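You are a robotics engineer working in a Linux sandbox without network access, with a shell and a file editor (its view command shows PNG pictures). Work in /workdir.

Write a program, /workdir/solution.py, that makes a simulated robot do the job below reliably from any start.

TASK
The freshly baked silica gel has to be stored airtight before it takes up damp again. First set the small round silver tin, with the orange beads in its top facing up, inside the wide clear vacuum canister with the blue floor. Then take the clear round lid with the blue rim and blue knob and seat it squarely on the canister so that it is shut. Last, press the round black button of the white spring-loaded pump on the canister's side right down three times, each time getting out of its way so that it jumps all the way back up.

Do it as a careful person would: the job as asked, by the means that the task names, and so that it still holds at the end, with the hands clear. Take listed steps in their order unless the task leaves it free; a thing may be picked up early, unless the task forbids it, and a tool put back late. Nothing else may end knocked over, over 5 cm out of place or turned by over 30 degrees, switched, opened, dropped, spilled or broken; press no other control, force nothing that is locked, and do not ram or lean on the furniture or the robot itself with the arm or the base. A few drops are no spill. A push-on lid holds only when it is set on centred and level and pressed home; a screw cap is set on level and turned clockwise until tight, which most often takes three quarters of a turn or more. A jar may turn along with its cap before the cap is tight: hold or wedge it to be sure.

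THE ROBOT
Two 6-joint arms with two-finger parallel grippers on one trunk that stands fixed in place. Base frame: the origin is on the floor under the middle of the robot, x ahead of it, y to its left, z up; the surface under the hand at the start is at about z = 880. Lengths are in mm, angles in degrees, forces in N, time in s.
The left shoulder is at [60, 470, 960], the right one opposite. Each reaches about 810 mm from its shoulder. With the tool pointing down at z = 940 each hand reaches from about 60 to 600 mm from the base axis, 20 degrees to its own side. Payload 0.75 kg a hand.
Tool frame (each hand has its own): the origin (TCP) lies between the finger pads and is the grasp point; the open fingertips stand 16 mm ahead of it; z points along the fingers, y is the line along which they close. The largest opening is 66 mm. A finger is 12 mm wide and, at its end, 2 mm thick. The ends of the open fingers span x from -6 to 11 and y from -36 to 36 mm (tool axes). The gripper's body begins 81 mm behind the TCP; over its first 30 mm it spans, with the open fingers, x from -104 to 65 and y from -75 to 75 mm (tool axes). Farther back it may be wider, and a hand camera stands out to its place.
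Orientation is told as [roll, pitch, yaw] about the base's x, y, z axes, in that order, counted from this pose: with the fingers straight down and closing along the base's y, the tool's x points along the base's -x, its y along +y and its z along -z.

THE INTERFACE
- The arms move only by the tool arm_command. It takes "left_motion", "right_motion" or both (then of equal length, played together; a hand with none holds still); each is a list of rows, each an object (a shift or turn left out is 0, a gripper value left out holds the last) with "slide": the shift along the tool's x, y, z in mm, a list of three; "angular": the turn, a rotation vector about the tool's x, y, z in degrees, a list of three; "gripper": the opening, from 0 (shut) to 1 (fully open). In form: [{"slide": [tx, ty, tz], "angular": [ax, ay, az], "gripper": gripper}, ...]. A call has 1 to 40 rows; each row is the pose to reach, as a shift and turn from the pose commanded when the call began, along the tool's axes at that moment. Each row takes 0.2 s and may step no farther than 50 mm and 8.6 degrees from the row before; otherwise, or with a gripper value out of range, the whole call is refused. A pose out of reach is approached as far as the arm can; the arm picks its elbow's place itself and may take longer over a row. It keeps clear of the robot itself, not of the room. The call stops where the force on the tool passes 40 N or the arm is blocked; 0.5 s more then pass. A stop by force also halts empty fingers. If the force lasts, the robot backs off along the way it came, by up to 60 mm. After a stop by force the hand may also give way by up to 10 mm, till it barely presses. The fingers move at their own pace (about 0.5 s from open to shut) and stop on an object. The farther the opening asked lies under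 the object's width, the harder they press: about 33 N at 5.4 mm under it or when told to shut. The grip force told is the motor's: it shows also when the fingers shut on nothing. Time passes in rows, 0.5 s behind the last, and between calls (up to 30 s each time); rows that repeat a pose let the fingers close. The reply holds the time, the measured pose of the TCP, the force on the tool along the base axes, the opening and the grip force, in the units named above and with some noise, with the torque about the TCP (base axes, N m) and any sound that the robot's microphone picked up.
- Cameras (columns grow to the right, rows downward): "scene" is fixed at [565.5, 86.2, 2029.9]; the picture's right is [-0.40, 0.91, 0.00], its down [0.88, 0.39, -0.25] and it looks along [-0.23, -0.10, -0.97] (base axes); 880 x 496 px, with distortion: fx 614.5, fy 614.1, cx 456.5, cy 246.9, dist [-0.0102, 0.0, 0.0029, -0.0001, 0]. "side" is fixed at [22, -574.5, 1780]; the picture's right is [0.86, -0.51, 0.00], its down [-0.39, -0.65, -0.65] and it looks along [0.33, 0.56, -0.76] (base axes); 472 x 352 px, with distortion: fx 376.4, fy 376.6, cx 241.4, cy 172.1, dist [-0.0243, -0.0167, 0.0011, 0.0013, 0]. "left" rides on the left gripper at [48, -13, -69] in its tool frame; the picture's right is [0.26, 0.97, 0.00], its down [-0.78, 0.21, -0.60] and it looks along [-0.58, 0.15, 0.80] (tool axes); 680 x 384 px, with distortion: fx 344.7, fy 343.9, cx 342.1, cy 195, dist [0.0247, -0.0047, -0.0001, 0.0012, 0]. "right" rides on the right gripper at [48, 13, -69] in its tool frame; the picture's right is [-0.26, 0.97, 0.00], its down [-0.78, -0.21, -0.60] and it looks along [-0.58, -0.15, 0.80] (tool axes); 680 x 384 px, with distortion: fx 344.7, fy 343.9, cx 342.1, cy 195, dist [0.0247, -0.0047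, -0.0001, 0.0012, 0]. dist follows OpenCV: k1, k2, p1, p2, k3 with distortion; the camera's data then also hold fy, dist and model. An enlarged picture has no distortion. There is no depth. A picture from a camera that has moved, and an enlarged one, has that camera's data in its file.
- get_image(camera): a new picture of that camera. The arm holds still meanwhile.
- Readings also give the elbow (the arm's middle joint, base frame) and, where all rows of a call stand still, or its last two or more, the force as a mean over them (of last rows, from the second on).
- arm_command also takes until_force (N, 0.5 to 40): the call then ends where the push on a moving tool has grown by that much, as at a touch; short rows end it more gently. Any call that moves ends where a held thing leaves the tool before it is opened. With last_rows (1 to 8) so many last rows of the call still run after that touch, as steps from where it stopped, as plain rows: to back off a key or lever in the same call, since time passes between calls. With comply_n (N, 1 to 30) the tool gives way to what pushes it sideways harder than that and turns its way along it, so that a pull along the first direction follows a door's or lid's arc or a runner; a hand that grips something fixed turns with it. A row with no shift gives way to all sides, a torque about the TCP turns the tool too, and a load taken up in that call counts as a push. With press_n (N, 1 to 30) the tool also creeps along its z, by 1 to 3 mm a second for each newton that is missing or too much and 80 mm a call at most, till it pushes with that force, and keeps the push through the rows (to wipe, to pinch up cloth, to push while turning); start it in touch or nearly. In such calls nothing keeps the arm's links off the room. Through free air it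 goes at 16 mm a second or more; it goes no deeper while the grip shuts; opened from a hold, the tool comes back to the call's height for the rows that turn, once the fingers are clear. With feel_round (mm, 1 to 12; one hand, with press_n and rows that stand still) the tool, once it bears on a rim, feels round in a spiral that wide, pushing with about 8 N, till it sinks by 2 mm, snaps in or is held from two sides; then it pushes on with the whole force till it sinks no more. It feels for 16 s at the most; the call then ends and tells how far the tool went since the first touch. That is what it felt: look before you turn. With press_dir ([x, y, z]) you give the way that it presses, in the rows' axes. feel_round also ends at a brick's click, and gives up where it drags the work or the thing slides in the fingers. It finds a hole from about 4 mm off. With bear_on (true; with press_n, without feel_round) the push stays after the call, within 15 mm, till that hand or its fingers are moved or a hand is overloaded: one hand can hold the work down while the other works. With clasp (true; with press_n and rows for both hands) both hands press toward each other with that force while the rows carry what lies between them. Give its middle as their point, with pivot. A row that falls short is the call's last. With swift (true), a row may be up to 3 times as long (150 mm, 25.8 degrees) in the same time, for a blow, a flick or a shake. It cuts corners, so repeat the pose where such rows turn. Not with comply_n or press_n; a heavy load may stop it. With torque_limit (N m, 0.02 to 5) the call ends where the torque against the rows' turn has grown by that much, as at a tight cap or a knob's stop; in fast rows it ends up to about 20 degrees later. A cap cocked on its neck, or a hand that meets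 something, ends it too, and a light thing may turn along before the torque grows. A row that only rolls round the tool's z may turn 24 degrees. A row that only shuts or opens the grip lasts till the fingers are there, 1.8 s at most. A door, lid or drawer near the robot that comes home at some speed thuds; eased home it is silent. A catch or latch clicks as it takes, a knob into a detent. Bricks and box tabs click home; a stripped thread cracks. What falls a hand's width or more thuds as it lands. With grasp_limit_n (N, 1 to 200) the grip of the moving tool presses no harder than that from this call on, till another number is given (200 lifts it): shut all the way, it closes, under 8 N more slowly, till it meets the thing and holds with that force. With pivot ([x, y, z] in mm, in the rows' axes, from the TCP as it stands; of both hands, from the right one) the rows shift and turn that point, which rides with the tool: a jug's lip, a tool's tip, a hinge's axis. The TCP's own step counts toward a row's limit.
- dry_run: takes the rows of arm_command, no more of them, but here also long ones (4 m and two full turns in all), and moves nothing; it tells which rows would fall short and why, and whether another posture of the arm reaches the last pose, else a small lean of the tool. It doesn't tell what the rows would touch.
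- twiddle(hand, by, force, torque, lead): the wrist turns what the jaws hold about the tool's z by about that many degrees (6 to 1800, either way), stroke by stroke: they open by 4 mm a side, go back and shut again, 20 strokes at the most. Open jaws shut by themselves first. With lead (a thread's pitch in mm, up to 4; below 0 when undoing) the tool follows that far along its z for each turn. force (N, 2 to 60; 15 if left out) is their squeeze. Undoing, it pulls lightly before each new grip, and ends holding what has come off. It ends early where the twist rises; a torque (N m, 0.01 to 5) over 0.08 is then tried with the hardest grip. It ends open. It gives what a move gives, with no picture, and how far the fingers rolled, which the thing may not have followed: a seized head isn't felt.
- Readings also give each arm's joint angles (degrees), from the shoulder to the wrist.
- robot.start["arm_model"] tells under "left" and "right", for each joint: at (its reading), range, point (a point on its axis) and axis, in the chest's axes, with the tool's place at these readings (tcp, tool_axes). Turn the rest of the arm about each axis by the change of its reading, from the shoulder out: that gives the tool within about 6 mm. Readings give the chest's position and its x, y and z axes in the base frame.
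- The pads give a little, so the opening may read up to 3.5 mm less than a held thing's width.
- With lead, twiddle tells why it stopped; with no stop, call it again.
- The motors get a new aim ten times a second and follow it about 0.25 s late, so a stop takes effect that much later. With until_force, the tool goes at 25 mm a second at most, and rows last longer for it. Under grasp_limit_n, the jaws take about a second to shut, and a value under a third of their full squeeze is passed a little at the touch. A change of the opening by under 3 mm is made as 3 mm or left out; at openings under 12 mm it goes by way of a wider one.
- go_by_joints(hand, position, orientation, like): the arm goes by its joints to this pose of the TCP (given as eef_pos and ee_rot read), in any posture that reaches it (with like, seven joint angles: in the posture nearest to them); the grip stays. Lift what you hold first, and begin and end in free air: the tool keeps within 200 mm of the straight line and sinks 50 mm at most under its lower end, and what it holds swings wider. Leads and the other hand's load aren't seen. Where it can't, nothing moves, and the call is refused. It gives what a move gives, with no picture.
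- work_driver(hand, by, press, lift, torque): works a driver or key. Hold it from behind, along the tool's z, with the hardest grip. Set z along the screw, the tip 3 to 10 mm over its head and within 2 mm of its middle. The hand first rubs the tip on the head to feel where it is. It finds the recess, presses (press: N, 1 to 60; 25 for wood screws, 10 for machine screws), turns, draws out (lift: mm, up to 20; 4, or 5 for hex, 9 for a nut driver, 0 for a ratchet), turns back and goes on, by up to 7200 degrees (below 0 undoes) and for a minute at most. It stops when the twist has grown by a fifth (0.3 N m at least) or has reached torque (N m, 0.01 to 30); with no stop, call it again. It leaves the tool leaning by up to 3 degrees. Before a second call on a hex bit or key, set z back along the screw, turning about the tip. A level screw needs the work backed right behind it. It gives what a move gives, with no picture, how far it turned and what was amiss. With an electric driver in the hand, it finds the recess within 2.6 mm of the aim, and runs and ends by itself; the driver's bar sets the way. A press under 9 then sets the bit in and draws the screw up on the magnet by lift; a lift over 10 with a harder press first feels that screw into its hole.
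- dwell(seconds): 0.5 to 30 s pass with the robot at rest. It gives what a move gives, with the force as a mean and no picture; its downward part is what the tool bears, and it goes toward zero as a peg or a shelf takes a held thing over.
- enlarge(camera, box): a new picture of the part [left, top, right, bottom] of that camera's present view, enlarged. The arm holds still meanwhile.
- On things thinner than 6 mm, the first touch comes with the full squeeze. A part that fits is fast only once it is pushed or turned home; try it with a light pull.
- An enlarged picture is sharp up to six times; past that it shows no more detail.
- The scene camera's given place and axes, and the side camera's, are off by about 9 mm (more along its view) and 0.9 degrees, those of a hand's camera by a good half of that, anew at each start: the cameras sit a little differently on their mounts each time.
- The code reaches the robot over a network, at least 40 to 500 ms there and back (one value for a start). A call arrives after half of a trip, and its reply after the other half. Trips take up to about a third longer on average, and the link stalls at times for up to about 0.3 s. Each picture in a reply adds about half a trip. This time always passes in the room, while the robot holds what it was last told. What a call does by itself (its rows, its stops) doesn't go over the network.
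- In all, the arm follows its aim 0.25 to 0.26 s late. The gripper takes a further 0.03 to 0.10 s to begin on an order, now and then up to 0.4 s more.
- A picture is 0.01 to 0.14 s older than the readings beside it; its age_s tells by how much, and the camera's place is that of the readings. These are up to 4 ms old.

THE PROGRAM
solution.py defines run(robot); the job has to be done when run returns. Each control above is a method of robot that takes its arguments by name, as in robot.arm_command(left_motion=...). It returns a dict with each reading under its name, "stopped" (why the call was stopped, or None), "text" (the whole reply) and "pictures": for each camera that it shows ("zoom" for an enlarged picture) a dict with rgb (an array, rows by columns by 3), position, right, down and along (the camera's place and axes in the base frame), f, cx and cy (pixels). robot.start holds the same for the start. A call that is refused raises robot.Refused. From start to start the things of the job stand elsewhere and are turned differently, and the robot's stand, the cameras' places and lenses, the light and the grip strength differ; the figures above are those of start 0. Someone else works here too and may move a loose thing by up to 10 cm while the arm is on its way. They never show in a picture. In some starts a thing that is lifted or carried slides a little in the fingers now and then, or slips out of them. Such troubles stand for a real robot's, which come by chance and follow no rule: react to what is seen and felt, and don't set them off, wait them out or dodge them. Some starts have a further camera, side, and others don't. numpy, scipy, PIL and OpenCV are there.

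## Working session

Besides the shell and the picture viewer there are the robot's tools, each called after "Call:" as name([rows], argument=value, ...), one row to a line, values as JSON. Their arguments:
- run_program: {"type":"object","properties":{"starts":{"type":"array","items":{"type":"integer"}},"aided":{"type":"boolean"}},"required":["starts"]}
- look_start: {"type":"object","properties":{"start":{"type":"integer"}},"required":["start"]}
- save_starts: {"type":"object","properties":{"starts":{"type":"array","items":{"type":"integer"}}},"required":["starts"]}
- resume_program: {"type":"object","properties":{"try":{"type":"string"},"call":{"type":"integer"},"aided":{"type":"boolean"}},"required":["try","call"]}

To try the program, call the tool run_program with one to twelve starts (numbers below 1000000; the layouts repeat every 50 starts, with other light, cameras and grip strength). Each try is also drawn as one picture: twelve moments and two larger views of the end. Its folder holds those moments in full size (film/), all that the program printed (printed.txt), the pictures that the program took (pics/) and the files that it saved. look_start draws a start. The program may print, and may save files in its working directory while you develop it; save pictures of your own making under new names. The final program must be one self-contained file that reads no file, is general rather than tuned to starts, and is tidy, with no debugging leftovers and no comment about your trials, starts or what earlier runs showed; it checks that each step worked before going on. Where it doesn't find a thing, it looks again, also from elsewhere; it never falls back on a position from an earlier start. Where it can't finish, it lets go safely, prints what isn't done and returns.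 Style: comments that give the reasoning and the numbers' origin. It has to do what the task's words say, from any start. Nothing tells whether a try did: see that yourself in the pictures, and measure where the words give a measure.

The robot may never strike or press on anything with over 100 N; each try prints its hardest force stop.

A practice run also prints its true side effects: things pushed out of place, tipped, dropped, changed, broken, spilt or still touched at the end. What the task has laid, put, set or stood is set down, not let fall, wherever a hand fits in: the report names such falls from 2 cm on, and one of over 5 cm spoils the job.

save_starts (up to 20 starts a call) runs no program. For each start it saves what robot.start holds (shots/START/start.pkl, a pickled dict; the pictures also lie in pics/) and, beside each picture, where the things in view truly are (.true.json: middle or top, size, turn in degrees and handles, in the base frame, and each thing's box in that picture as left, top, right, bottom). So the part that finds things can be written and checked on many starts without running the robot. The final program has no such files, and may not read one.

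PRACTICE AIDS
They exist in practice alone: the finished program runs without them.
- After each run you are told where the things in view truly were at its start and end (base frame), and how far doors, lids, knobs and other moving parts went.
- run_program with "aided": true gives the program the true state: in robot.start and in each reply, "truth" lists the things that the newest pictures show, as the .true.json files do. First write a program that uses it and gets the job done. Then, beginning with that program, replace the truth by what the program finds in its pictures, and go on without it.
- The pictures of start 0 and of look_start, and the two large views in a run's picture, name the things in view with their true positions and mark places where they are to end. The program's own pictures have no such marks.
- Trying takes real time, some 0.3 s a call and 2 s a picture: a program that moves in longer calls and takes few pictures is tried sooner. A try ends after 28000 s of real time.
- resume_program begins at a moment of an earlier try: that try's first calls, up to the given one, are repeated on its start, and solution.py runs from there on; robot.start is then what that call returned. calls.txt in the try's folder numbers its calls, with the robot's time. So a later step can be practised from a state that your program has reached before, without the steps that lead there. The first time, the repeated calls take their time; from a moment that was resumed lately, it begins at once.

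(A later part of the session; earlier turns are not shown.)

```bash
# ---------------------------------------------------------------------------------------------------- the job

BENCH, BENCH_HALF = np.array([510, 0, TABLE]), (230, 640)  # the part of the bench that the hands reach
TIN_TILT = 35  # enough to reach into the canister; from 45 on the wrist would be straight at the tin
TIN_GRIP = pose([-2.8, 0, -16])  # from the middle of the fingertips to the TCP


class Job:
    def __init__(self, robot):
        self.robot, self.left, self.right = robot, Arm(robot, 'left'), Arm(robot, 'right')
        self.strokes = 0

    # The scene camera

    def survey(self):
        """Take both hands out of the way and find the canister."""
        self.right.park()
        self.left.park()
        self.scene = View(picture(self.robot.get_image(camera='scene'))['scene'])
        valve, score = best_spot(self.scene, valve_score, BENCH, BENCH_HALF, 3)
        log('valve', valve, score)  # DEBUG
        if score < 0.5:
            raise Trouble("the canister isn't seen")
        guess = round_the_valve(self.scene, valve)
        self.close_up = self.enlarge(apply(guess, [0, -25, 60]), 185)
        guess = fit(self.close_up, PUMP, guess, 10, 10, 0.3, 3)[0]
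        self.canister, found = fit(self.close_up, CANISTER, guess, 5, 15, 0.7, 2, reach=5)
        if found[1:].max() < 0.5:
            raise Trouble("the canister isn't seen")

    def enlarge(self, point, half):
        middle, half = self.scene.project(point), half * self.scene.pixels_per_mm(point)
        box = np.clip([middle - half, middle + half], 0, self.scene.size)
        return View(picture(self.robot.enlarge(camera='scene', box=box.astype(int).ravel().tolist()))['zoom'])

    def watch_canister(self):
        """A new close-up. Wood where the blue floor and block were means that the canister has been moved."""
        view = self.enlarge(apply(self.canister, [0, -25, 60]), 185)
        block = [[x, y, 40] for x in range(-20, 41, 10) for y in (-162, -150)]
        points = apply(self.canister, [[*(112 * circle(72) + FLOOR * UP), *block]])
        was, now = (v.sample('blue', v.project(points)) for v in (self.close_up, view))
        log('bare', np.sum((was > 0.1) & (now < -0.07)), np.sum(was > 0.1))  # DEBUG
        if np.sum((was > 0.1) & (now < -0.07)) > 5:
            raise Trouble('the canister has been moved')
        return view

    # The tin

    def find_tin(self):
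        spot, score = best_spot(self.scene, tin_score, BENCH, BENCH_HALF, 4)
        log('tin', spot, score)  # DEBUG
        if score < 0.4:
            raise Trouble("the tin isn't seen with its beads up")
        return spot

    def tin_is_in(self):
        spot = self.find_tin()
        return norm((spot - self.canister[:3, 3])[:2]) < 100

    def sight_canister(self):
        """Where the right hand's readings have the canister, less where the scene camera has it."""
        arm, middle = self.right, self.canister[:3, 3]
        azimuth = arm.azimuth(middle)
        arm.travel(pose(middle * [1, 1, 0] + (TRAVEL + 40) * UP - 170 * heading(azimuth), tool_axes(azimuth, 8)))
        arm.calibrate()
        view = arm.look()
        guess = slide_to_match(view, CANISTER, pose([*middle[:2], TABLE], self.canister[:3, :3]), 45)
        seen, found = fit(view, CANISTER, guess, 10, 8, 2, 2, reach=10)
        self.watch_canister()
        if found.sum() < 0.9:
            raise Trouble("the right hand doesn't see the canister")
        log('offset', seen[:3, 3] - middle)  # DEBUG
        return seen[:3, 3] - middle

    def pick_tin(self, spot, canister):
        """The tin is as wide as the open hand, so the fingertips can't come down over it. They slide on from the
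        side, 1 cm over the bench, and its round side lets it centre itself between them."""
        arm = self.right
        stations = [(85, 100), (55, 50), (50, 25), (48, 0), (25, 0), (0, 0)]  # behind the grasp, over it

        def at(tin, azimuth, back, up):
            return tin @ pose((13 + up) * UP - back * heading(azimuth), tool_axes(azimuth, TIN_TILT)) @ TIN_GRIP

        def merit(swing):
            poses = np.array([at(pose(spot), arm.azimuth(spot) + swing, *station) for station in stations])
            return min(arm.room(poses[:, :3, 3], poses[0, :3, :3], canister).min(), 20) - 0.2 * abs(swing)

        azimuth = arm.azimuth(spot) + max(range(-40, 41, 5), key=merit)
        log('swing', azimuth - arm.azimuth(spot), merit(azimuth - arm.azimuth(spot)))  # DEBUG
        arm.travel(at(pose(spot), azimuth, *stations[0]))
        arm.calibrate()
        view = arm.look()
        spot, score = best_spot(view, tin_score, spot, (45, 45), 3)
        tin, found = fit(view, TIN, pose(spot), 10, 10, 3)
        for station in stations[1:]:
            if found[0] < 0.4:
                raise Trouble("the tin isn't where it was")
            arm.move(at(tin, azimuth, *station), 12)
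            tin, found = fit(arm.look(), TIN, tin, 3, 3, 1, reach=5)
        arm.grip(0)
        if arm.width < 58:  # off its middle it is narrower, and would be squeezed out
            raise Trouble("the fingers didn't get the tin by its middle")
        arm.holding = True
        return inv(arm.T) @ tin

    def way_in(self, canister, held):
        """Poses from over the rim down to the floor. The whole hand must go inside the wall and the forearm past
        the pump, with as little more tilt than at the grasp as the reach allows."""
        arm, best = self.right, (-np.inf, None)
        tin = apply(held, 33 * circle(16))
        spots = np.array([(x, y, FLOOR) for x in range(-72, 73, 8) for y in range(-72, 73, 8) if np.hypot(x, y) < 73])
        for tilt, swing in product(range(TIN_TILT, 60, 3), (-20, -10, 0, 10)):
            R = tool_axes(arm.azimuth(canister[:3, 3]) + swing, tilt)
            lowest = [*(R @ held[:3, 3])[:2], (tin @ R.T)[:, 2].min()]
            ways = (canister[:3, 3] + spots - lowest)[:, None] + np.outer([105, 70, 45, 20, 0], UP)
            pull = arm.pull_in(ways, R)
            within = ~pull[:, -1].any(1)
            if within.any():
                ways = (ways + pull)[within]
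                room = arm.room(ways, R, canister).min(1)
                merit = np.minimum(room, 25) - 0.4 * (tilt - TIN_TILT) - 0.05 * (abs(swing) + norm(spots[within], axis=1))
                if merit.max() > best[0]:
                    best = merit.max(), [pose(p, R) for p in ways[merit.argmax()]]
                    why = tilt, swing, spots[within][merit.argmax()], room[merit.argmax()]  # DEBUG
        if best[1] is None:
            raise Trouble('the canister is out of reach')
        log('way in', *why)  # DEBUG
        return best[1]

    def store_tin(self):
        arm = self.right
        self.survey()
        if not arm.holding:
            if self.tin_is_in():
                return True
            spot = self.find_tin()
            self.offset = self.sight_canister()
            self.held = self.pick_tin(spot + self.offset * [1, 1, 0], shifted(self.canister, self.offset))
        way = self.way_in(shifted(self.canister, self.offset), self.held)
        arm.travel(arm.reachable(shifted(way[0], (TRAVEL - way[0][2, 3]) * UP)), 25)
        fit(arm.look(), TIN, arm.T @ self.held, 3, 3, 5, reach=5)  # DEBUG
        try:
            for T in way[:-1]:
                self.watch_canister()
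                arm.move(T, 12)
            self.touch_down(arm, way[-1])
            self.let_go(arm)
        finally:
            for T in way[::-1]:
                if T[2, 3] > arm.T[2, 3] + 10:
                    arm.move(T, 12)
        return False

    def touch_down(self, arm, T):
        """The arm gives way by about 2 mm a newton, so an aim 14 mm too low sets a thing down softly for sure."""
        arm.aim(shifted(T, -14 * UP), 6)
        if arm.T[2, 3] > T[2, 3] + 14:
            raise Trouble(f'something is in the way under the {arm.side} hand')

    def let_go(self, arm):
        arm.aim(arm.T, 10)  # ease off, so that the hand doesn't sink when it opens
        arm.holding = False
        arm.grip(OPEN)

    # The lid

    def find_lid(self):
        spot, score = max((best_spot(self.scene, lid_score, BENCH + z * UP, BENCH_HALF, 4) for z in (0, RIM)),
                          key=lambda found: found[1])
        log('lid', spot, score)  # DEBUG
        lid, found = fit(self.enlarge(spot, 160), LID, pose(spot), 30, 30, 2)
        if score < 0.3 or found[0] < 0.4:
            raise Trouble("the lid isn't seen")
        return lid

    def off_seat(self, lid):
        """How far the lid is from its seat. Distance from the scene camera is unsure, so the lid is taken at the
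        rim's height on its line of sight."""
        eye, seat = self.scene.T[:3, 3], apply(self.canister, RIM * UP)
        return eye + (lid[:3, 3] - eye) * (seat[2] - eye[2]) / (lid[2, 3] - eye[2]) - seat

    def pick_lid(self, in_scene):
        arm, spot = self.left, in_scene[:3, 3] + (TABLE - self.canister[2, 3]) * UP
        azimuth = arm.azimuth(spot)
        tilt = max(arm.tilt_to_reach(p, 30) for p in (spot + 80 * UP, [*self.canister[:2, 3], TABLE] + 160 * UP)) + 3
        log('lid tilt', tilt)  # DEBUG
        arm.travel(pose(spot + 150 * UP - 100 * heading(azimuth), tool_axes(azimuth, 20)))
        arm.calibrate()
        view = arm.look()
        lid, found = fit(view, LID, slide_to_match(view, LID, pose(spot), 50), 10, 10, 3, reach=12)
        for back, up in ((45, 55), (25, 25), (0, 0)):
            if found[1] < 0.5:
                raise Trouble("the lid isn't where it was")
            # The knob comes 13 mm deep between the fingers; their tips then stay 1 cm over the lid.
            arm.move(lid @ pose((32 + up) * UP - back * heading(azimuth), tool_axes(azimuth, tilt)) @ pose(-3 * UP), 12)
            lid, found = fit(arm.look(), LID, lid, 3, 3, 1, reach=6)
        arm.grip(0)
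        if abs(arm.width - 2 * KNOB.r) > 4:
            raise Trouble("the fingers didn't get the knob")
        arm.holding = True
        return inv(arm.T) @ lid, lid[:3, 3] - in_scene[:3, 3]

    def seat_lid(self):
        arm = self.left
        self.survey()
        if not arm.holding:
            lid = self.find_lid()
            log('off seat', self.off_seat(lid), lid[2, 3] - self.canister[2, 3])  # DEBUG
            if norm(self.off_seat(lid)) < 4:
                return True
            self.held, self.offset = self.pick_lid(lid)
        seat = apply(self.canister, RIM * UP)
        azimuth = arm.azimuth(seat)
        ahead = self.held[:3, :3].T @ UP
        R = turn((azimuth - np.degrees(np.arctan2(ahead[1], ahead[0]))) * UP)

        def over(up, back=0):
            return pose(seat + self.offset + up * UP - back * heading(azimuth), R) @ inv(self.held)

        def measure():
            view = self.watch_canister()
            guess = shifted(arm.T @ self.held, -self.offset)
            lid, found = fit(view, [RING], slide_to_match(view, [RING], guess, 24), 10, 10, 2, reach=6)
            if found[0] < 0.35:
                raise Trouble("the lid isn't seen over the canister")
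            self.offset = (arm.T @ self.held)[:3, 3] - lid[:3, 3]
            log('over seat', lid[:3, 3] - seat, self.off_seat(lid), 'offset', self.offset)  # DEBUG
            return lid

        arm.travel(over(85, 25), 25)
        for up, back in ((45, 10), (25, 0), (15, 0)):
            measure()
            arm.move(arm.reachable(over(up, back)), 12)
        for _ in range(4):
            measure()
            self.touch_down(arm, over(0))
            if norm(self.off_seat(measure())) < 2:
                break
            arm.move(over(15), 12)
        self.let_go(arm)
        arm.move(shifted(arm.T, 40 * UP - 35 * heading(azimuth)), 15)
        return False

    # The pump

    def pump(self):
        arm = self.right
        self.survey()
        top = pose([*apply(self.canister, [*BUTTON.at, BUTTON.z1])[:2], TABLE + BUTTON.z1])
        azimuth = arm.azimuth(top[:3, 3])
        R = tool_axes(azimuth, arm.tilt_to_reach(top[:3, 3] + 45 * UP + 15 * heading(azimuth), 25))

        def at(back, up):
            return pose(top[:3, 3] + up * UP - back * heading(azimuth) - R @ [5, 0, 16], R)

        def sight(*unsure, reach):
            seen, found = fit(arm.look(), BUTTON_ALONE, top, *unsure, reach=reach)
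            if found[0] < 0.45:
                raise Trouble("the pump's button isn't where it was")
            return seen

        arm.travel(pose(top[:3, 3] + 90 * UP - 90 * heading(azimuth), tool_axes(azimuth, 15)))
        top = slide_to_match(arm.look(), BUTTON_ALONE, top, 45)
        top = sight(10, 10, 2, reach=10)
        for back, up in ((25, 40), (0, 20)):
            arm.move(arm.reachable(at(back, up)))
            top = sight(3, 3, 1, reach=6)
        arm.grip(0)
        while self.strokes < 3:
            arm.move(at(0, 12))
            top = sight(3, 3, 1, reach=6)
            depth = self.press(at(0, 0))
            arm.move(at(0, 22), 30)
            log('stroke', depth)  # DEBUG
            if abs(depth - STROKE) > 8:
                raise Trouble(f'the pump went down by {depth:.0f} mm')
            self.strokes += 1
            top = sight(3, 3, 1, reach=6)
        arm.grip(OPEN)
        return True

    def press(self, touch):
        """Push down from the pose touch till the pump is at its stop, and tell how deep that is. The spring holds
        the soft arm back, so the aim is led on by what the hand fell short, sideways too."""
        arm, lead, depth, stalls = self.right, np.zeros(6), 0.0, 0
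        for _ in range(16):
            goal = shifted(touch, -min(depth + 20, max(STROKE + 3, depth + 6)) * UP)
            if not arm.aim(nudge(goal, lead), 12):
                return max(depth, touch[2, 3] - arm.T[2, 3])
            lead += between(arm.T, goal)
            before, depth = depth, touch[2, 3] - arm.T[2, 3]
            stalls = stalls + 1 if depth > STROKE - 8 and depth - before < 0.5 else 0
            if stalls == 2 or depth > STROKE + 10:
                break
        return depth

    def do(self, step):
        for _ in range(7):
            try:
                if step():
                    return True
            except Trouble as trouble:
                print(f'{trouble}; looking again')
                log('TROUBLE', trouble)  # DEBUG
                for arm in (self.left, self.right):
                    if not arm.holding and arm.width < OPEN - 3:
                        arm.grip(OPEN)
        return False


def run(robot):
    job = Job(robot)
    for step, name in ((job.store_tin, 'the tin is not in the canister'), (job.seat_lid, 'the lid is not on'),
                       (job.pump, 'the pump is not worked three times')):
        log('=====', step.__name__)  # DEBUG
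        if not job.do(step):
            print('Not done:', name)
            break
    job.right.park()
    job.left.park()
    final(robot, job)  # DEBUG
EOF
cat > src/dbg.py <<'EOF'


import pickle
np.set_printoptions(precision=1, suppress=True, linewidth=200)
TRUTH, JLOG, _LOG, _N = {}, [], [], [0]
def log(*a):
    if not _LOG: _LOG.append(open('log.txt', 'w'))
    _LOG[0].write(' '.join(str(round(x, 2)) if isinstance(x, float) else np.array2string(x, precision=2 if np.abs(x).max(initial=0) < 1.01 else 1) if isinstance(x, np.ndarray) else str(x) for x in a) + '\n'); _LOG[0].flush()
def picture(reply):
    for t in reply.get('truth', []): TRUTH[t['name']] = t
    return reply['pictures']
def show(view, T, drums, shares):
    name = {TIN_TOP: 'tin', RING: 'lid', WALL: 'can', BUTTON: 'pump'}.get(drums[0], 'button')
    im = view.rgb[..., ::-1].copy()
    for d in drums:
        for u in outline(view, T, d)[1]:
            if np.abs(u).max() < 5000: cv2.circle(im, (int(u[0] * 8), int(u[1] * 8)), 6, (0, 0, 255), -1, cv2.LINE_AA, 3)
    _N[0] += 1
    cv2.imwrite(f'fit_{_N[0]:03d}_{name}.jpg', im)
    pickle.dump((cv2.imencode('.png', view.rgb)[1], view.f, view.c, view.T, T, dict(TRUTH)), open(f'fit_{_N[0]:03d}_{name}.pkl', 'wb'))
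    t = TRUTH.get({'tin': 'silica gel tin', 'lid': 'canister lid', 'button': 'vacuum pump'}.get(name, 'vacuum canister inside'), {})
    log(f'  fit{_N[0]}', name, 'S' if view.T[2, 3] > 1600 else 'H', T[:3, 3], rotvec(T[:3, :3]), shares, 'true', *[t[k] for k in ('centre', 'top', 'tilt', 'now') if k in t])
def note(arm, reply, command):
    g = getattr(arm, 'goal', arm.T); e = between(g, arm.T)
    snd = ' '.join(l for l in reply['text'].split('\n') if any(w in l.lower() for w in ('sound', 'click', 'thud', 'hiss', 'heard')))
    log(' ', arm.side[0], g[:3, 3].round().astype(int), 'err', e[:3].round(1), e[3:].round(1), 'sag', arm.sag[:3].round().astype(int), 'F', np.round(reply[arm.side + '_wrist_force']).astype(int), 'w', arm.width, reply['stopped'] or '', snd)
    JLOG.append((arm.side, arm.q, arm.joints(command, arm.q), arm.lag, arm.holding, reply['stopped'])); pickle.dump(JLOG, open('jlog.pkl', 'wb'))
def final(robot, job):
    if 'side' in robot.start['pictures']:
        u = View(robot.start['pictures']['side']).project(apply(job.canister, [0, -90, 50]))
        try:
            r = picture(robot.enlarge(camera='side', box=[max(0, int(u[0]) - 70), max(0, int(u[1]) - 52), int(u[0]) + 70, int(u[1]) + 52]))
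            cv2.imwrite('end.jpg', r['zoom']['rgb'][..., ::-1])
        except Exception as e: log('no end picture', e)
    log('END', *[TRUTH.get(n, {}).get(k) for n, k in (('silica gel tin', 'centre'), ('silica gel tin', 'tilt'), ('vacuum canister inside', 'top'), ('canister lid', 'centre'), ('canister lid', 'tilt'))])
EOF
cat > mk.sh <<'EOF'
cat src/a.py src/b.py src/c.py src/dbg.py > solution.py; python3 -c "import ast;ast.parse(open('solution.py').read())"
EOF
sh mk.sh
```

```text
(no output)
```

Call:
run_program(starts=[1], aided=true)

```text
start 1: the program ran to its end; ended at 171 s after 134 calls; force stops 0; side effects: none; picture: runs/015_start1/film.png
truly, at the start (base frame, mm): silica gel tin middle [504.0, -288.0, 891.0], turned 51.0 degrees; vacuum canister inside top [490.0, 10.0, 886.0], turned 0.0 degrees; canister lid middle [450.0, 300.0, 898.0], turned 90.0 degrees; vacuum canister middle [490.0, -13.0, 922.0], turned 0.0 degrees; vacuum pump middle [440.0, -140.0, 1014.0], slid to -0.0 (shut 0.0, open 45.0); air valve middle [545.0, -140.0, 922.0], slid to -0.0 (shut 0.0, open 2.0); star knob middle [618.0, 452.0, 897.0], turned 68.0 degrees; star knob middle [620.0, 391.0, 897.0], turned 36.0 degrees; plate sponge middle [605.0, 620.0, 894.0]; star knob middle [619.0, 327.0, 897.0], turned 31.0 degrees
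truly, at the end (base frame, mm): silica gel tin middle [519.0, 46.0, 897.0], turned 65.0 degrees; vacuum canister inside top [488.0, 9.0, 886.0], turned 0.0 degrees; canister lid middle [488.0, 9.0, 985.0], turned 70.0 degrees; vacuum canister middle [487.0, -14.0, 922.0], turned 0.0 degrees; vacuum pump middle [437.0, -141.0, 1014.0], slid to -0.0 (shut 0.0, open 45.0); glue dauber middle [610.0, -530.0, 928.0], turned -90.0 degrees; spiral vase middle [620.0, -400.0, 940.0], turned -43.0 degrees; filament spool middle [710.0, -549.0, 1169.0], turned -180.0 degrees; star knob middle [618.0, 452.0, 897.0], turned 68.0 degrees; glue tin middle [610.0, -620.0, 885.0], turned 90.0 degrees
truly, parts that move: vacuum pump slides from 0 (shut) to 45 (open) mm: -0 at the start, -0 to 45 on the way, -0 at the end; air valve slides from 0 (shut) to 2 (open) mm: -0 at the start, -0 to -0 on the way, -0 at the end; assembly bench drawer three slides from 0 (shut) to 380 (open) mm: 0 at the start, 0 to 0 on the way, 0 at the end; printer twenty-one power switch turns from -9 (shut) to 9 (open) degrees: 9 at the start, 9 to 9 on the way, 9 at the end
the tin isn't where it was; looking again
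```

```bash
cd /workdir && cut -c1-170 runs/015_start1/log.txt
```

```text
===== store_tin
  r [ 280 -480 1160] err [-1.4 -4.3 -0.9] [ 1.   0.1 -0.3] sag [0 0 0] F [11  0 10] w 66.0  
valve [ 535. -154.  880.] 0.9499712
  fit1 pump S [482.6  -3.8 881.3] [-0.03 -0.07  0.03] [1. 1.] true [490.0, 10.0, 886.0]
  fit2 can S [480.7  -5.8 876.1] [-0.74 -0.35  0.8 ] [0.82 1.   1.  ] true [490.0, 10.0, 886.0]
tin [ 496. -308.  880.] 1.0
tin [ 496. -308.  880.] 1.0
  r [ 367 -132 1125] err [ 2.6  5.1 -0.6] [-1.3  0.5  0.2] sag [1 4 1] F [-15 -16 -14] w 66.0  
right mount [-1.9  1.6  0.   0.2 -0.  -0.1] 0.9
  fit3 can H [495.6  16.4 884. ] [ 2.   0.  -2.8] [0.68 1.   0.42] true [490.0, 10.0, 886.0]
bare 0 86
offset [14.9 22.2  8. ]
swing 0.0 20.0
  r [ 426 -321 1085] err [-1.4 -3.7 -1.3] [0.6 0.2 0.2] sag [-1 -1  2] F [14  6  7] w 66.0  
  r [ 426 -321 1008] err [-1.7  1.2 -0.5] [0.3 0.  0.1] sag [0 3 3] F [1 0 8] w 66.0  
  fit4 tin H [ 507.4 -285.2  886.8] [ 2.4 -1.7  0. ] [0.93] true [504.0, -288.0, 891.0] 0
  r [ 448 -312  962] err [-0.7  0.9 -0.9] [-0.3  0.2 -0.1] sag [2 2 3] F [0 1 7] w 66.0  
  fit5 tin H [ 507.4 -287.9  886.4] [ 2.5 -1.9 -0. ] [0.99] true [504.0, -288.0, 891.0] 0
  r [ 453 -312  936] err [ 1.5  0.3 -0.3] [ 0.  -0.2 -0.2] sag [3 1 4] F [0 0 6] w 66.0  
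  fit6 tin H [ 507.4 -287.9  886.4] [ 2.5 -1.9 -0. ] [0.] true [445.0, -224.0, 891.0] 0
TROUBLE the tin isn't where it was
  r [ 454 -311 1085] err [ 2.8 -1.1 -0.7] [-0.3  0.2  0.3] sag [1 1 4] F [ 2  2 -9] w 66.0  
  r [ 280 -480 1160] err [-3.  -2.4  2. ] [ 1.1 -0.7 -0.5] sag [-2  2  5] F [ 2  1 -8] w 66.0  
valve [ 535. -154.  880.] 0.9526396
  fit7 pump S [482.7  -3.7 881.8] [ 0.02 -0.02 -0.02] [1. 1.] true [490.0, 10.0, 886.0]
  fit8 can S [480.6  -5.8 875.9] [-0.7  -0.35  0.8 ] [0.81 1.   1.  ] true [490.0, 10.0, 886.0]
tin [ 436. -244.  880.] 1.0
tin [ 436. -244.  880.] 1.0
  r [ 366 -132 1125] err [ 2.3  5.9 -1.2] [-1.5  0.6  0.2] sag [1 4 3] F [-14 -16 -14] w 66.0  
  fit9 can H [495.2  15.7 883.2] [ 1.9  0.1 -2.7] [0.71 1.   0.42] true [490.0, 10.0, 886.0]
bare 0 86
offset [14.6 21.5  7.3]
swing 0.0 20.0
  r [ 373 -272 1085] err [-3.6 -4.4  1.1] [ 0.5 -0.4  0. ] sag [-1 -2  4] F [10  8  5] w 66.0  
  r [ 373 -272 1008] err [1.1 3.4 0.8] [-0.1 -0.   0.3] sag [3 3 3] F [-1  0  6] w 66.0  
  fit10 tin H [ 447.8 -220.   887.1] [ 3.2 -0.4  0. ] [1.] true [445.0, -224.0, 891.0] 0
  r [ 395 -257  962] err [-0.8 -2.   0.7] [-0.1  0.2 -0.4] sag [ 1 -1  3] F [0 1 8] w 66.0  
  fit11 tin H [ 448.  -222.9  887. ] [ 3.  -0.4  0. ] [0.99] true [445.0, -224.0, 891.0] 0
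  r [ 400 -256  938] err [-0.1  0.4 -0.8] [ 0.1 -0.1  0.1] sag [2 1 2] F [0 0 7] w 66.0  
  fit12 tin H [ 447.7 -224.6  886.9] [ 3.3 -0.5 -0. ] [0.99] true [445.0, -224.0, 891.0] 0
  r [ 401 -256  912] err [-0.3  0.2  0.7] [-0.1 -0.   0. ] sag [2 1 3] F [1 1 7] w 66.0  
  fit13 tin H [ 446.3 -226.9  888.1] [ 3.5 -0.7 -0. ] [0.69] true [445.0, -224.0, 891.0] 0
  r [ 419 -246  914] err [ 1.2  1.  -1.4] [ 0.3  0.2 -0.2] sag [2 1 2] F [-11  -6   0] w 66.0  
  fit14 tin H [ 446.9 -225.6  886.9] [ 3.2 -0.5 -0. ] [0.69] true [445.0, -224.0, 891.0] 0
  r [ 441 -231  914] err [-1.3 -0.3 -0.7] [-0.4  0.1  0.1] sag [1 0 3] F [-11  -7   0] w 66.0  
  fit15 tin H [ 447.  -224.6  886.1] [ 2.9 -0.5 -0. ] [0.54] true [446.0, -224.0, 891.0] 0
  r [ 441 -231  914] err [-0.9 -0.  -0.4] [-0.3  0.   0.2] sag [3 0 4] F [-5 -4  3] w 64.2  
way in 35 0 [24 32  6] 27.68
  r [ 440 -231 1085] err [ 2.4  0.3 -0.8] [0.3 0.2 0.2] sag [3 0 4] F [  0   0 -10] w 64.2  
  r [ 483    6 1085] err [ 1.8  0.2 -5.2] [-1.1  0.2 -0.2] sag [0 0 5] F [-19 -22 -12] w 64.2  
  fit16 tin H [ 490.    12.6 1052.1] [-0.9  0.1 15.3] [0.42] true [492.0, 9.0, 1057.0] 4
bare 0 86
  r [ 503   29 1023] err [-1.7  0.1 -0.8] [ 0.3 -0.1  0. ] sag [-2 -1 10] F [-22 -23 -10] w 64.2  
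bare 0 86
  r [512  39 988] err [ 0.  -0.3 -1. ] [ 0.2  0.1 -0. ] sag [ 0 -1 11] F [-9 -9 -1] w 64.2  
bare 0 86
  r [514  41 963] err [-0.6 -1.8 -3.1] [-0.4  0.4 -0.1] sag [ 0  0 12] F [6 6 5] w 64.2  
bare 0 86
  r [514  41 938] err [-0.6 -0.6 -3.5] [-0.2 -0.1  0.4] sag [ 1  1 15] F [25 28  2] w 64.2  
  r [514  41 904] err [ 1.4  1.5 15.5] [ 1.  -0.7 -0.4] sag [ 1  2 18] F [ 6  5 10] w 63.9  
  r [515  43 919] err [-0.1  0.   0.1] [ 0.1  0.1 -0.2] sag [ 1  2 18] F [-8 -9 -1] w 63.9  
  r [515  43 919] err [-0.4 -0.3 -0.2] [-0.1  0.1 -0.2] sag [ 1  2 18] F [ -8 -10  -1] w 66.0  
  r [514  41 938] err [1.1 0.4 8.3] [ 0.6 -0.4 -0.1] sag [ 1  2 18] F [-22 -23  -5] w 66.0  
  r [514  41 963] err [1.7 0.1 0.4] [-0.1 -0.1 -0.1] sag [ 0  2 10] F [-21 -25  -5] w 66.0  
  r [512  39 988] err [-1.   0.4  8. ] [ 0.3 -0.3  0.2] sag [-2  1 10] F [-6 -8 -7] w 66.0  
  r [ 503   29 1023] err [ -0.    1.4 -11.9] [-0.5  0.5 -0.1] sag [-1  1  2] F [24 27  5] w 66.0  
  r [ 481    5 1085] err [1.7 0.5 2.5] [-0.2 -0.1 -0.1] sag [-1  0 14] F [ 0  2 -8] w 66.0  
  r [ 280 -480 1160] err [-2.9 -3.6 10. ] [ 2.1 -0.7  0. ] sag [-2 -1 11] F [ 2  2 -7] w 66.0  
valve [ 535. -154.  880.] 0.95501536
  fit17 pump S [482.7  -3.7 881.6] [ 0.02 -0.05 -0.02] [1. 1.] true [490.0, 10.0, 886.0]
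  fit18 can S [480.6  -5.8 875.8] [-0.7  -0.35  0.8 ] [0.82 1.   1.  ] true [490.0, 10.0, 886.0]
tin [508.  28. 880.] 1.0
===== seat_lid
valve [ 538. -154.  880.] 0.9535778
  fit19 pump S [482.6  -3.7 881.4] [-0.   -0.04  0.02] [1. 1.] true [490.0, 10.0, 886.0]
  fit20 can S [480.6  -5.8 875.8] [-0.73 -0.34  0.82] [0.81 1.   1.  ] true [490.0, 10.0, 886.0]
lid [436. 280. 880.] 1.0
  fit21 lid S [436.5 283.3 873.2] [-0.89 -0.6   0.  ] [0.94 0.89] true [450.0, 300.0, 898.0] 0
off seat [-31.9 272.2   0. ] -2.64
lid tilt 33
  l [ 347  328 1085] err [ 1.7  2.8 -5.7] [0.7 0.7 0.1] sag [0 0 0] F [1 1 6] w 66.0  
  l [ 347  328 1027] err [-2.6 -1.3 -0.1] [-0.1  0.  -0.1] sag [-2 -3  6] F [2 0 6] w 66.0  
left mount [ 5.7 -0.8 -2.4  0.2  0.1 -0.2] 0.98
  fit22 lid H [441.6 289.8 879.7] [-3.   1.3 -0. ] [0.62 0.89] true [450.0, 300.0, 898.0] 0
  l [402 315 969] err [-0.1 -1.   0.8] [ 0.  -0.  -0.1] sag [ 1 -2  6] F [ 0 -1  6] w 66.0  
  fit23 lid H [448.5 301.4 882.5] [-2.2  0.3  0. ] [0.47 0.92] true [450.0, 300.0, 898.0] 0
  l [425 316 942] err [1.3 0.7 1.5] [-0.3  0.  -0.1] sag [ 1 -1  5] F [-11   3   0] w 66.0  
  fit24 lid H [449.7 304.5 883. ] [-2.1  0.2  0. ] [0.35 0.86] true [450.0, 300.0, 898.0] 0
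  l [448 307 917] err [ 0.4 -0.3 -1.5] [ 0.  -0.   0.2] sag [ 0 -1  3] F [-10   5   1] w 66.0  
  fit25 lid H [451.6 306.2 881.7] [-1.8 -0.3  0. ] [0.18 0.64] true [450.0, 300.0, 898.0] 0
  l [448 307 917] err [ 0.4 -1.5 -1.4] [ 0.2 -0.1  0.3] sag [-1 -1  5] F [-9  3  2] w 39.0  
  l [ 449  305 1085] err [-0.8 -2.1  0.8] [ 0.1  0.3 -0.4] sag [-1 -1  5] F [  1  -1 -10] w 39.0  
  l [ 475   36 1089] err [  2.3  -1.7 -13. ] [1.1 0.1 0.6] sag [0 1 4] F [-17  18 -12] w 39.0  
bare 0 86
  fit26 lid S [ 470.2   15.4 1038.7] [  3.5  -2.  -21.5] [0.75] true [480.0, 29.0, 1057.0] 3
over seat [-9.9 20.2 77.8] [-19.3  15.1   0. ] offset [10.7 20.4  2.7]
  l [ 481   22 1043] err [-0.5  3.9 -4. ] [ 0.3 -0.1  0.1] sag [-2  3 17] F [-3  2  2] w 39.0  
bare 0 86
  fit27 lid S [ 472.9    5.9 1001.2] [  2.8  -1.8 -22. ] [0.75] true [482.0, 20.0, 1020.0] 3
over seat [-7.2 10.7 40.4] [-11.8   7.7   0. ] offset [10.8 21.3  3.3]
  l [ 488   16 1024] err [-0.2 -1.4  1.8] [ 0.   0.2 -0.3] sag [-2 -1 21] F [-16  17  -8] w 39.0  
bare 0 86
  fit28 lid S [479.6  -5.7 984.9] [  1.   -1.1 -22.4] [0.74] true [489.0, 8.0, 1006.0] 2
over seat [-0.5 -1.  24.1] [-3. -3.  0.] offset [11.  20.9  6. ]
  l [ 488   15 1016] err [ 0.8 -0.7 -3.4] [0.2 0.2 0.2] sag [-1  0 19] F [ 20 -21   3] w 39.0  
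bare 0 86
  fit29 lid S [480.2  -5.7 972.8] [  1.2  -1.4 -21.9] [0.75] true [490.0, 8.0, 994.0] 3
over seat [ 0.1 -1.  11.9] [-1.1 -2.   0. ] offset [11.5 21.4  5.6]
  l [488  16 987] err [-0.1  1.  18.5] [-1.8 -0.8  0.7] sag [-2  1 23] F [ 17 -17   7] w 39.0  
bare 0 86
  fit30 lid S [479.5  -5.  965.4] [ -0.5  -1.7 -21.5] [0.73] true [489.0, 10.0, 986.0] 1
over seat [-0.5 -0.3  4.6] [-1.  -0.7  0. ] offset [12.4 21.7  5.6]
  l [ 488   17 1005] err [-0.9  1.2  0.8] [-0.2 -0.1 -0.1] sag [-2  1 23] F [ 16 -18  -1] w 39.0  
  l [ 488   17 1005] err [-1.7  1.9  3.1] [-0.2 -0.1  0. ] sag [-2  1 23] F [ 2 -1 -7] w 66.0  
  l [ 463   45 1048] err [-1.2 -0.1  9.1] [-0.7 -0.6 -0.1] sag [-2  1 23] F [ 14 -15   3] w 66.0  
  l [ 462   45 1085] err [-0.4  0.1  1.3] [-0.  -0.1 -0. ] sag [-1  1 14] F [-15  15  -8] w 66.0  
  l [ 280  480 1160] err [-0.5 -0.3 10.9] [-1.6 -0.7 -0. ] sag [-1  1 12] F [ 2 -1 -8] w 66.0  
valve [ 538. -151.  880.] 0.9710844
  fit31 pump S [481.3  -3.3 881.7] [-0.01 -0.04  0.38] [1. 1.] true [489.0, 11.0, 886.0]
  fit32 can S [478.   -3.2 889. ] [0.4 0.9 1.5] [0.84 0.14 1.  ] true [489.0, 11.0, 886.0]
lid [476.  -4. 965.] 0.88276565
  fit33 lid S [478.8  -4.  965.2] [-1. -1.  0.] [0.86 0.72] true [489.0, 11.0, 985.0] 0
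off seat [ 0.33  0.5  -0.  ] 76.19
===== pump
valve [ 538. -151.  880.] 0.97195435
  fit34 pump S [481.3  -3.3 881.7] [-0.01 -0.04  0.37] [1. 1.] true [489.0, 11.0, 886.0]
  fit35 can S [478.   -3.2 889. ] [0.4 0.9 1.5] [0.83 0.14 1.  ] true [489.0, 11.0, 886.0]
  r [ 365 -213 1117] err [ 0.3  2.  -2.4] [-1.2  0.2 -0.1] sag [1 3 1] F [-10  -9  -8] w 66.0  
  fit36 button H [ 441.1 -137.1 1030.2] [1.4 0.1 0. ] [1.] true [440.0, -140.0, 1014.0] -0.0
  r [ 420 -155 1087] err [-1.5  1.   0.1] [-0.1  0.1  0.1] sag [0 1 4] F [-10  -9  -4] w 66.0  
  fit37 button H [ 438.4 -135.2 1029. ] [1.7 0.3 0. ] [1.] true [440.0, -140.0, 1014.0] -0.0
  r [ 437 -137 1066] err [-0.6 -1.7 -0.7] [-0.2  0.2  0.1] sag [2 0 4] F [-12 -12  -5] w 66.0  
  fit38 button H [ 438.1 -135.8 1028.3] [1.9 0.6 0. ] [0.97] true [440.0, -140.0, 1014.0] -0.0
  r [ 437 -137 1066] err [ 0.6 -0.5 -0.4] [-0.1  0.1  0.1] sag [2 1 4] F [-10  -9  -6] w 0.0  
  r [ 436 -137 1057] err [ 0.7  0.6 -2.1] [-0.1 -0.1  0.1] sag [2 1 4] F [16 13  5] w 0.0  
  fit39 button H [ 438.1 -136.1 1028.2] [1.9 0.8 0. ] [0.83] true [440.0, -140.0, 1014.0] -0.0
  r [ 436 -138 1025] err [1.1 0.9 9.1] [ 0.6 -0.6 -0.2] sag [2 1 6] F [ 4  2 15] w 0.0  
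  r [ 435 -138 1005] err [ 2.1  1.5 15.2] [ 1.4 -1.6  0. ] sag [2 1 6] F [-1  1 14] w 0.0  
  r [ 434 -139  985] err [ 3.1  1.7 24.7] [ 2.4 -2.6 -0.1] sag [2 1 6] F [ 4  3 21] w 0.0  
  r [ 433 -139  972] err [ 4.6  2.2 29.4] [ 2.5 -3.  -0.2] sag [2 1 6] F [-2 -3 18] w 0.0  
  r [ 432 -140  966] err [ 6.5  2.8 35.1] [ 3.  -3.8  0. ] sag [2 1 6] F [ 2  1 34] w 0.0  
  r [ 430 -140  960] err [ 8.1  3.2 41.2] [ 3.7 -4.5 -0.1] sag [2 1 6] F [ 4  1 31] w 0.0  
  r [ 436 -138 1067] err [-2.3 -1.2  7. ] [ 0.6 -0.6 -0.1] sag [2 1 6] F [-9 -9 -8] w 0.0  
stroke 43.43
  fit40 button H [ 437.1 -135.6 1028.5] [2.  0.7 0. ] [0.72] true [439.0, -140.0, 1014.0] -0.0
  r [ 435 -137 1057] err [ 2.6  2.2 -4.7] [-0.5  0.4  0.1] sag [ 4  2 -1] F [1 0 8] w 0.0  
  fit41 button H [ 437.7 -136.2 1028. ] [2.  0.8 0. ] [0.75] true [439.0, -140.0, 1014.0] -0.0
  r [ 436 -138 1025] err [ 0.8  1.2 14.3] [ 1.2 -1.3 -0.1] sag [1 0 4] F [11 11 13] w 0.0  
  r [ 435 -139 1005] err [ 2.1  2.6 15.6] [ 1.8 -1.5 -0.1] sag [1 0 4] F [ 3  4 18] w 0.0  
  r [ 434 -140  985] err [ 3.2  3.5 22.2] [ 2.4 -2.4  0. ] sag [1 0 4] F [ 6  6 22] w 0.0  
  r [ 433 -141  974] err [ 3.9  4.1 27.2] [ 2.8 -3.2  0.1] sag [1 0 4] F [ 2  1 22] w 0.0  
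  r [ 432 -142  968] err [ 4.7  4.8 33.1] [ 3.4 -3.7  0. ] sag [1 0 4] F [-6 -6 19] w 0.0  
  r [ 431 -142  962] err [ 5.6  5.3 39. ] [ 3.9 -4.2  0.1] sag [1 0 4] F [-6 -1 25] w 0.0  
  r [ 436 -138 1067] err [ 0.8 -2.5  8.1] [ 0.6 -0.6  0.1] sag [1 0 4] F [-7 -5 -8] w 0.0  
stroke 43.25
  fit42 button H [ 437.2 -135.9 1028.5] [2.1 0.8 0. ] [0.72] true [438.0, -141.0, 1014.0] -0.0
  r [ 435 -137 1057] err [ 3.5  0.7 -9.8] [-0.6  0.8  0.1] sag [ 1  2 -4] F [ 0 -1  4] w 0.0  
  fit43 button H [ 437.1 -137.  1028.4] [1.9 0.9 0. ] [0.75] true [438.0, -141.0, 1014.0] -0.0
  r [ 435 -138 1025] err [ 0.8 -0.  15.4] [ 1.1 -1.9 -0.4] sag [-3  2  6] F [16 12 12] w 0.0  
  r [ 435 -138 1005] err [ 2.4 -0.2 15.2] [ 1.3 -2.  -0.5] sag [-3  2  6] F [-1 -3 10] w 0.0  
  r [ 433 -138  985] err [ 3.6 -0.3 22.1] [ 1.9 -2.7 -0.7] sag [-3  2  6] F [ 8  2 21] w 0.0  
  r [ 432 -138  975] err [ 4.9 -0.5 27.8] [ 1.9 -3.2 -0.3] sag [-3  2  6] F [ 7  2 21] w 0.0  
  r [ 431 -138  969] err [ 6.4 -0.5 32.5] [ 2.2 -3.8 -0.2] sag [-3  2  6] F [ 5  0 28] w 0.0  
  r [ 429 -138  963] err [ 7.9 -0.5 38.3] [ 2.6 -4.6 -0.5] sag [-3  2  6] F [14  4 37] w 0.0  
  r [ 428 -138  957] err [ 9.3 -0.6 44.3] [ 3.2 -5.4 -0.5] sag [-3  2  6] F [ 5 -2 35] w 0.0  
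  r [ 435 -138 1067] err [-3.9  0.6  6. ] [ 0.4 -0.6 -0.2] sag [-3  2  6] F [-12 -12  -8] w 0.0  
stroke 43.82
  fit44 button H [ 434.8 -136.7 1028.5] [2.  0.9 0. ] [0.75] true [437.0, -141.0, 1014.0] -0.0
  r [ 435 -138 1067] err [-4.1  0.9  6.3] [ 0.3 -0.4 -0.3] sag [1 1 0] F [-8 -7 -3] w 66.0  
  r [ 280 -480 1160] err [-0.7 -2.  -4.2] [ 0.9  0.2 -0.3] sag [1 1 0] F [ 3  1 -8] w 66.0  
END [519.0, 46.0, 897.0] 0 [488.0, 9.0, 886.0] [488.0, 9.0, 985.0] 0
```

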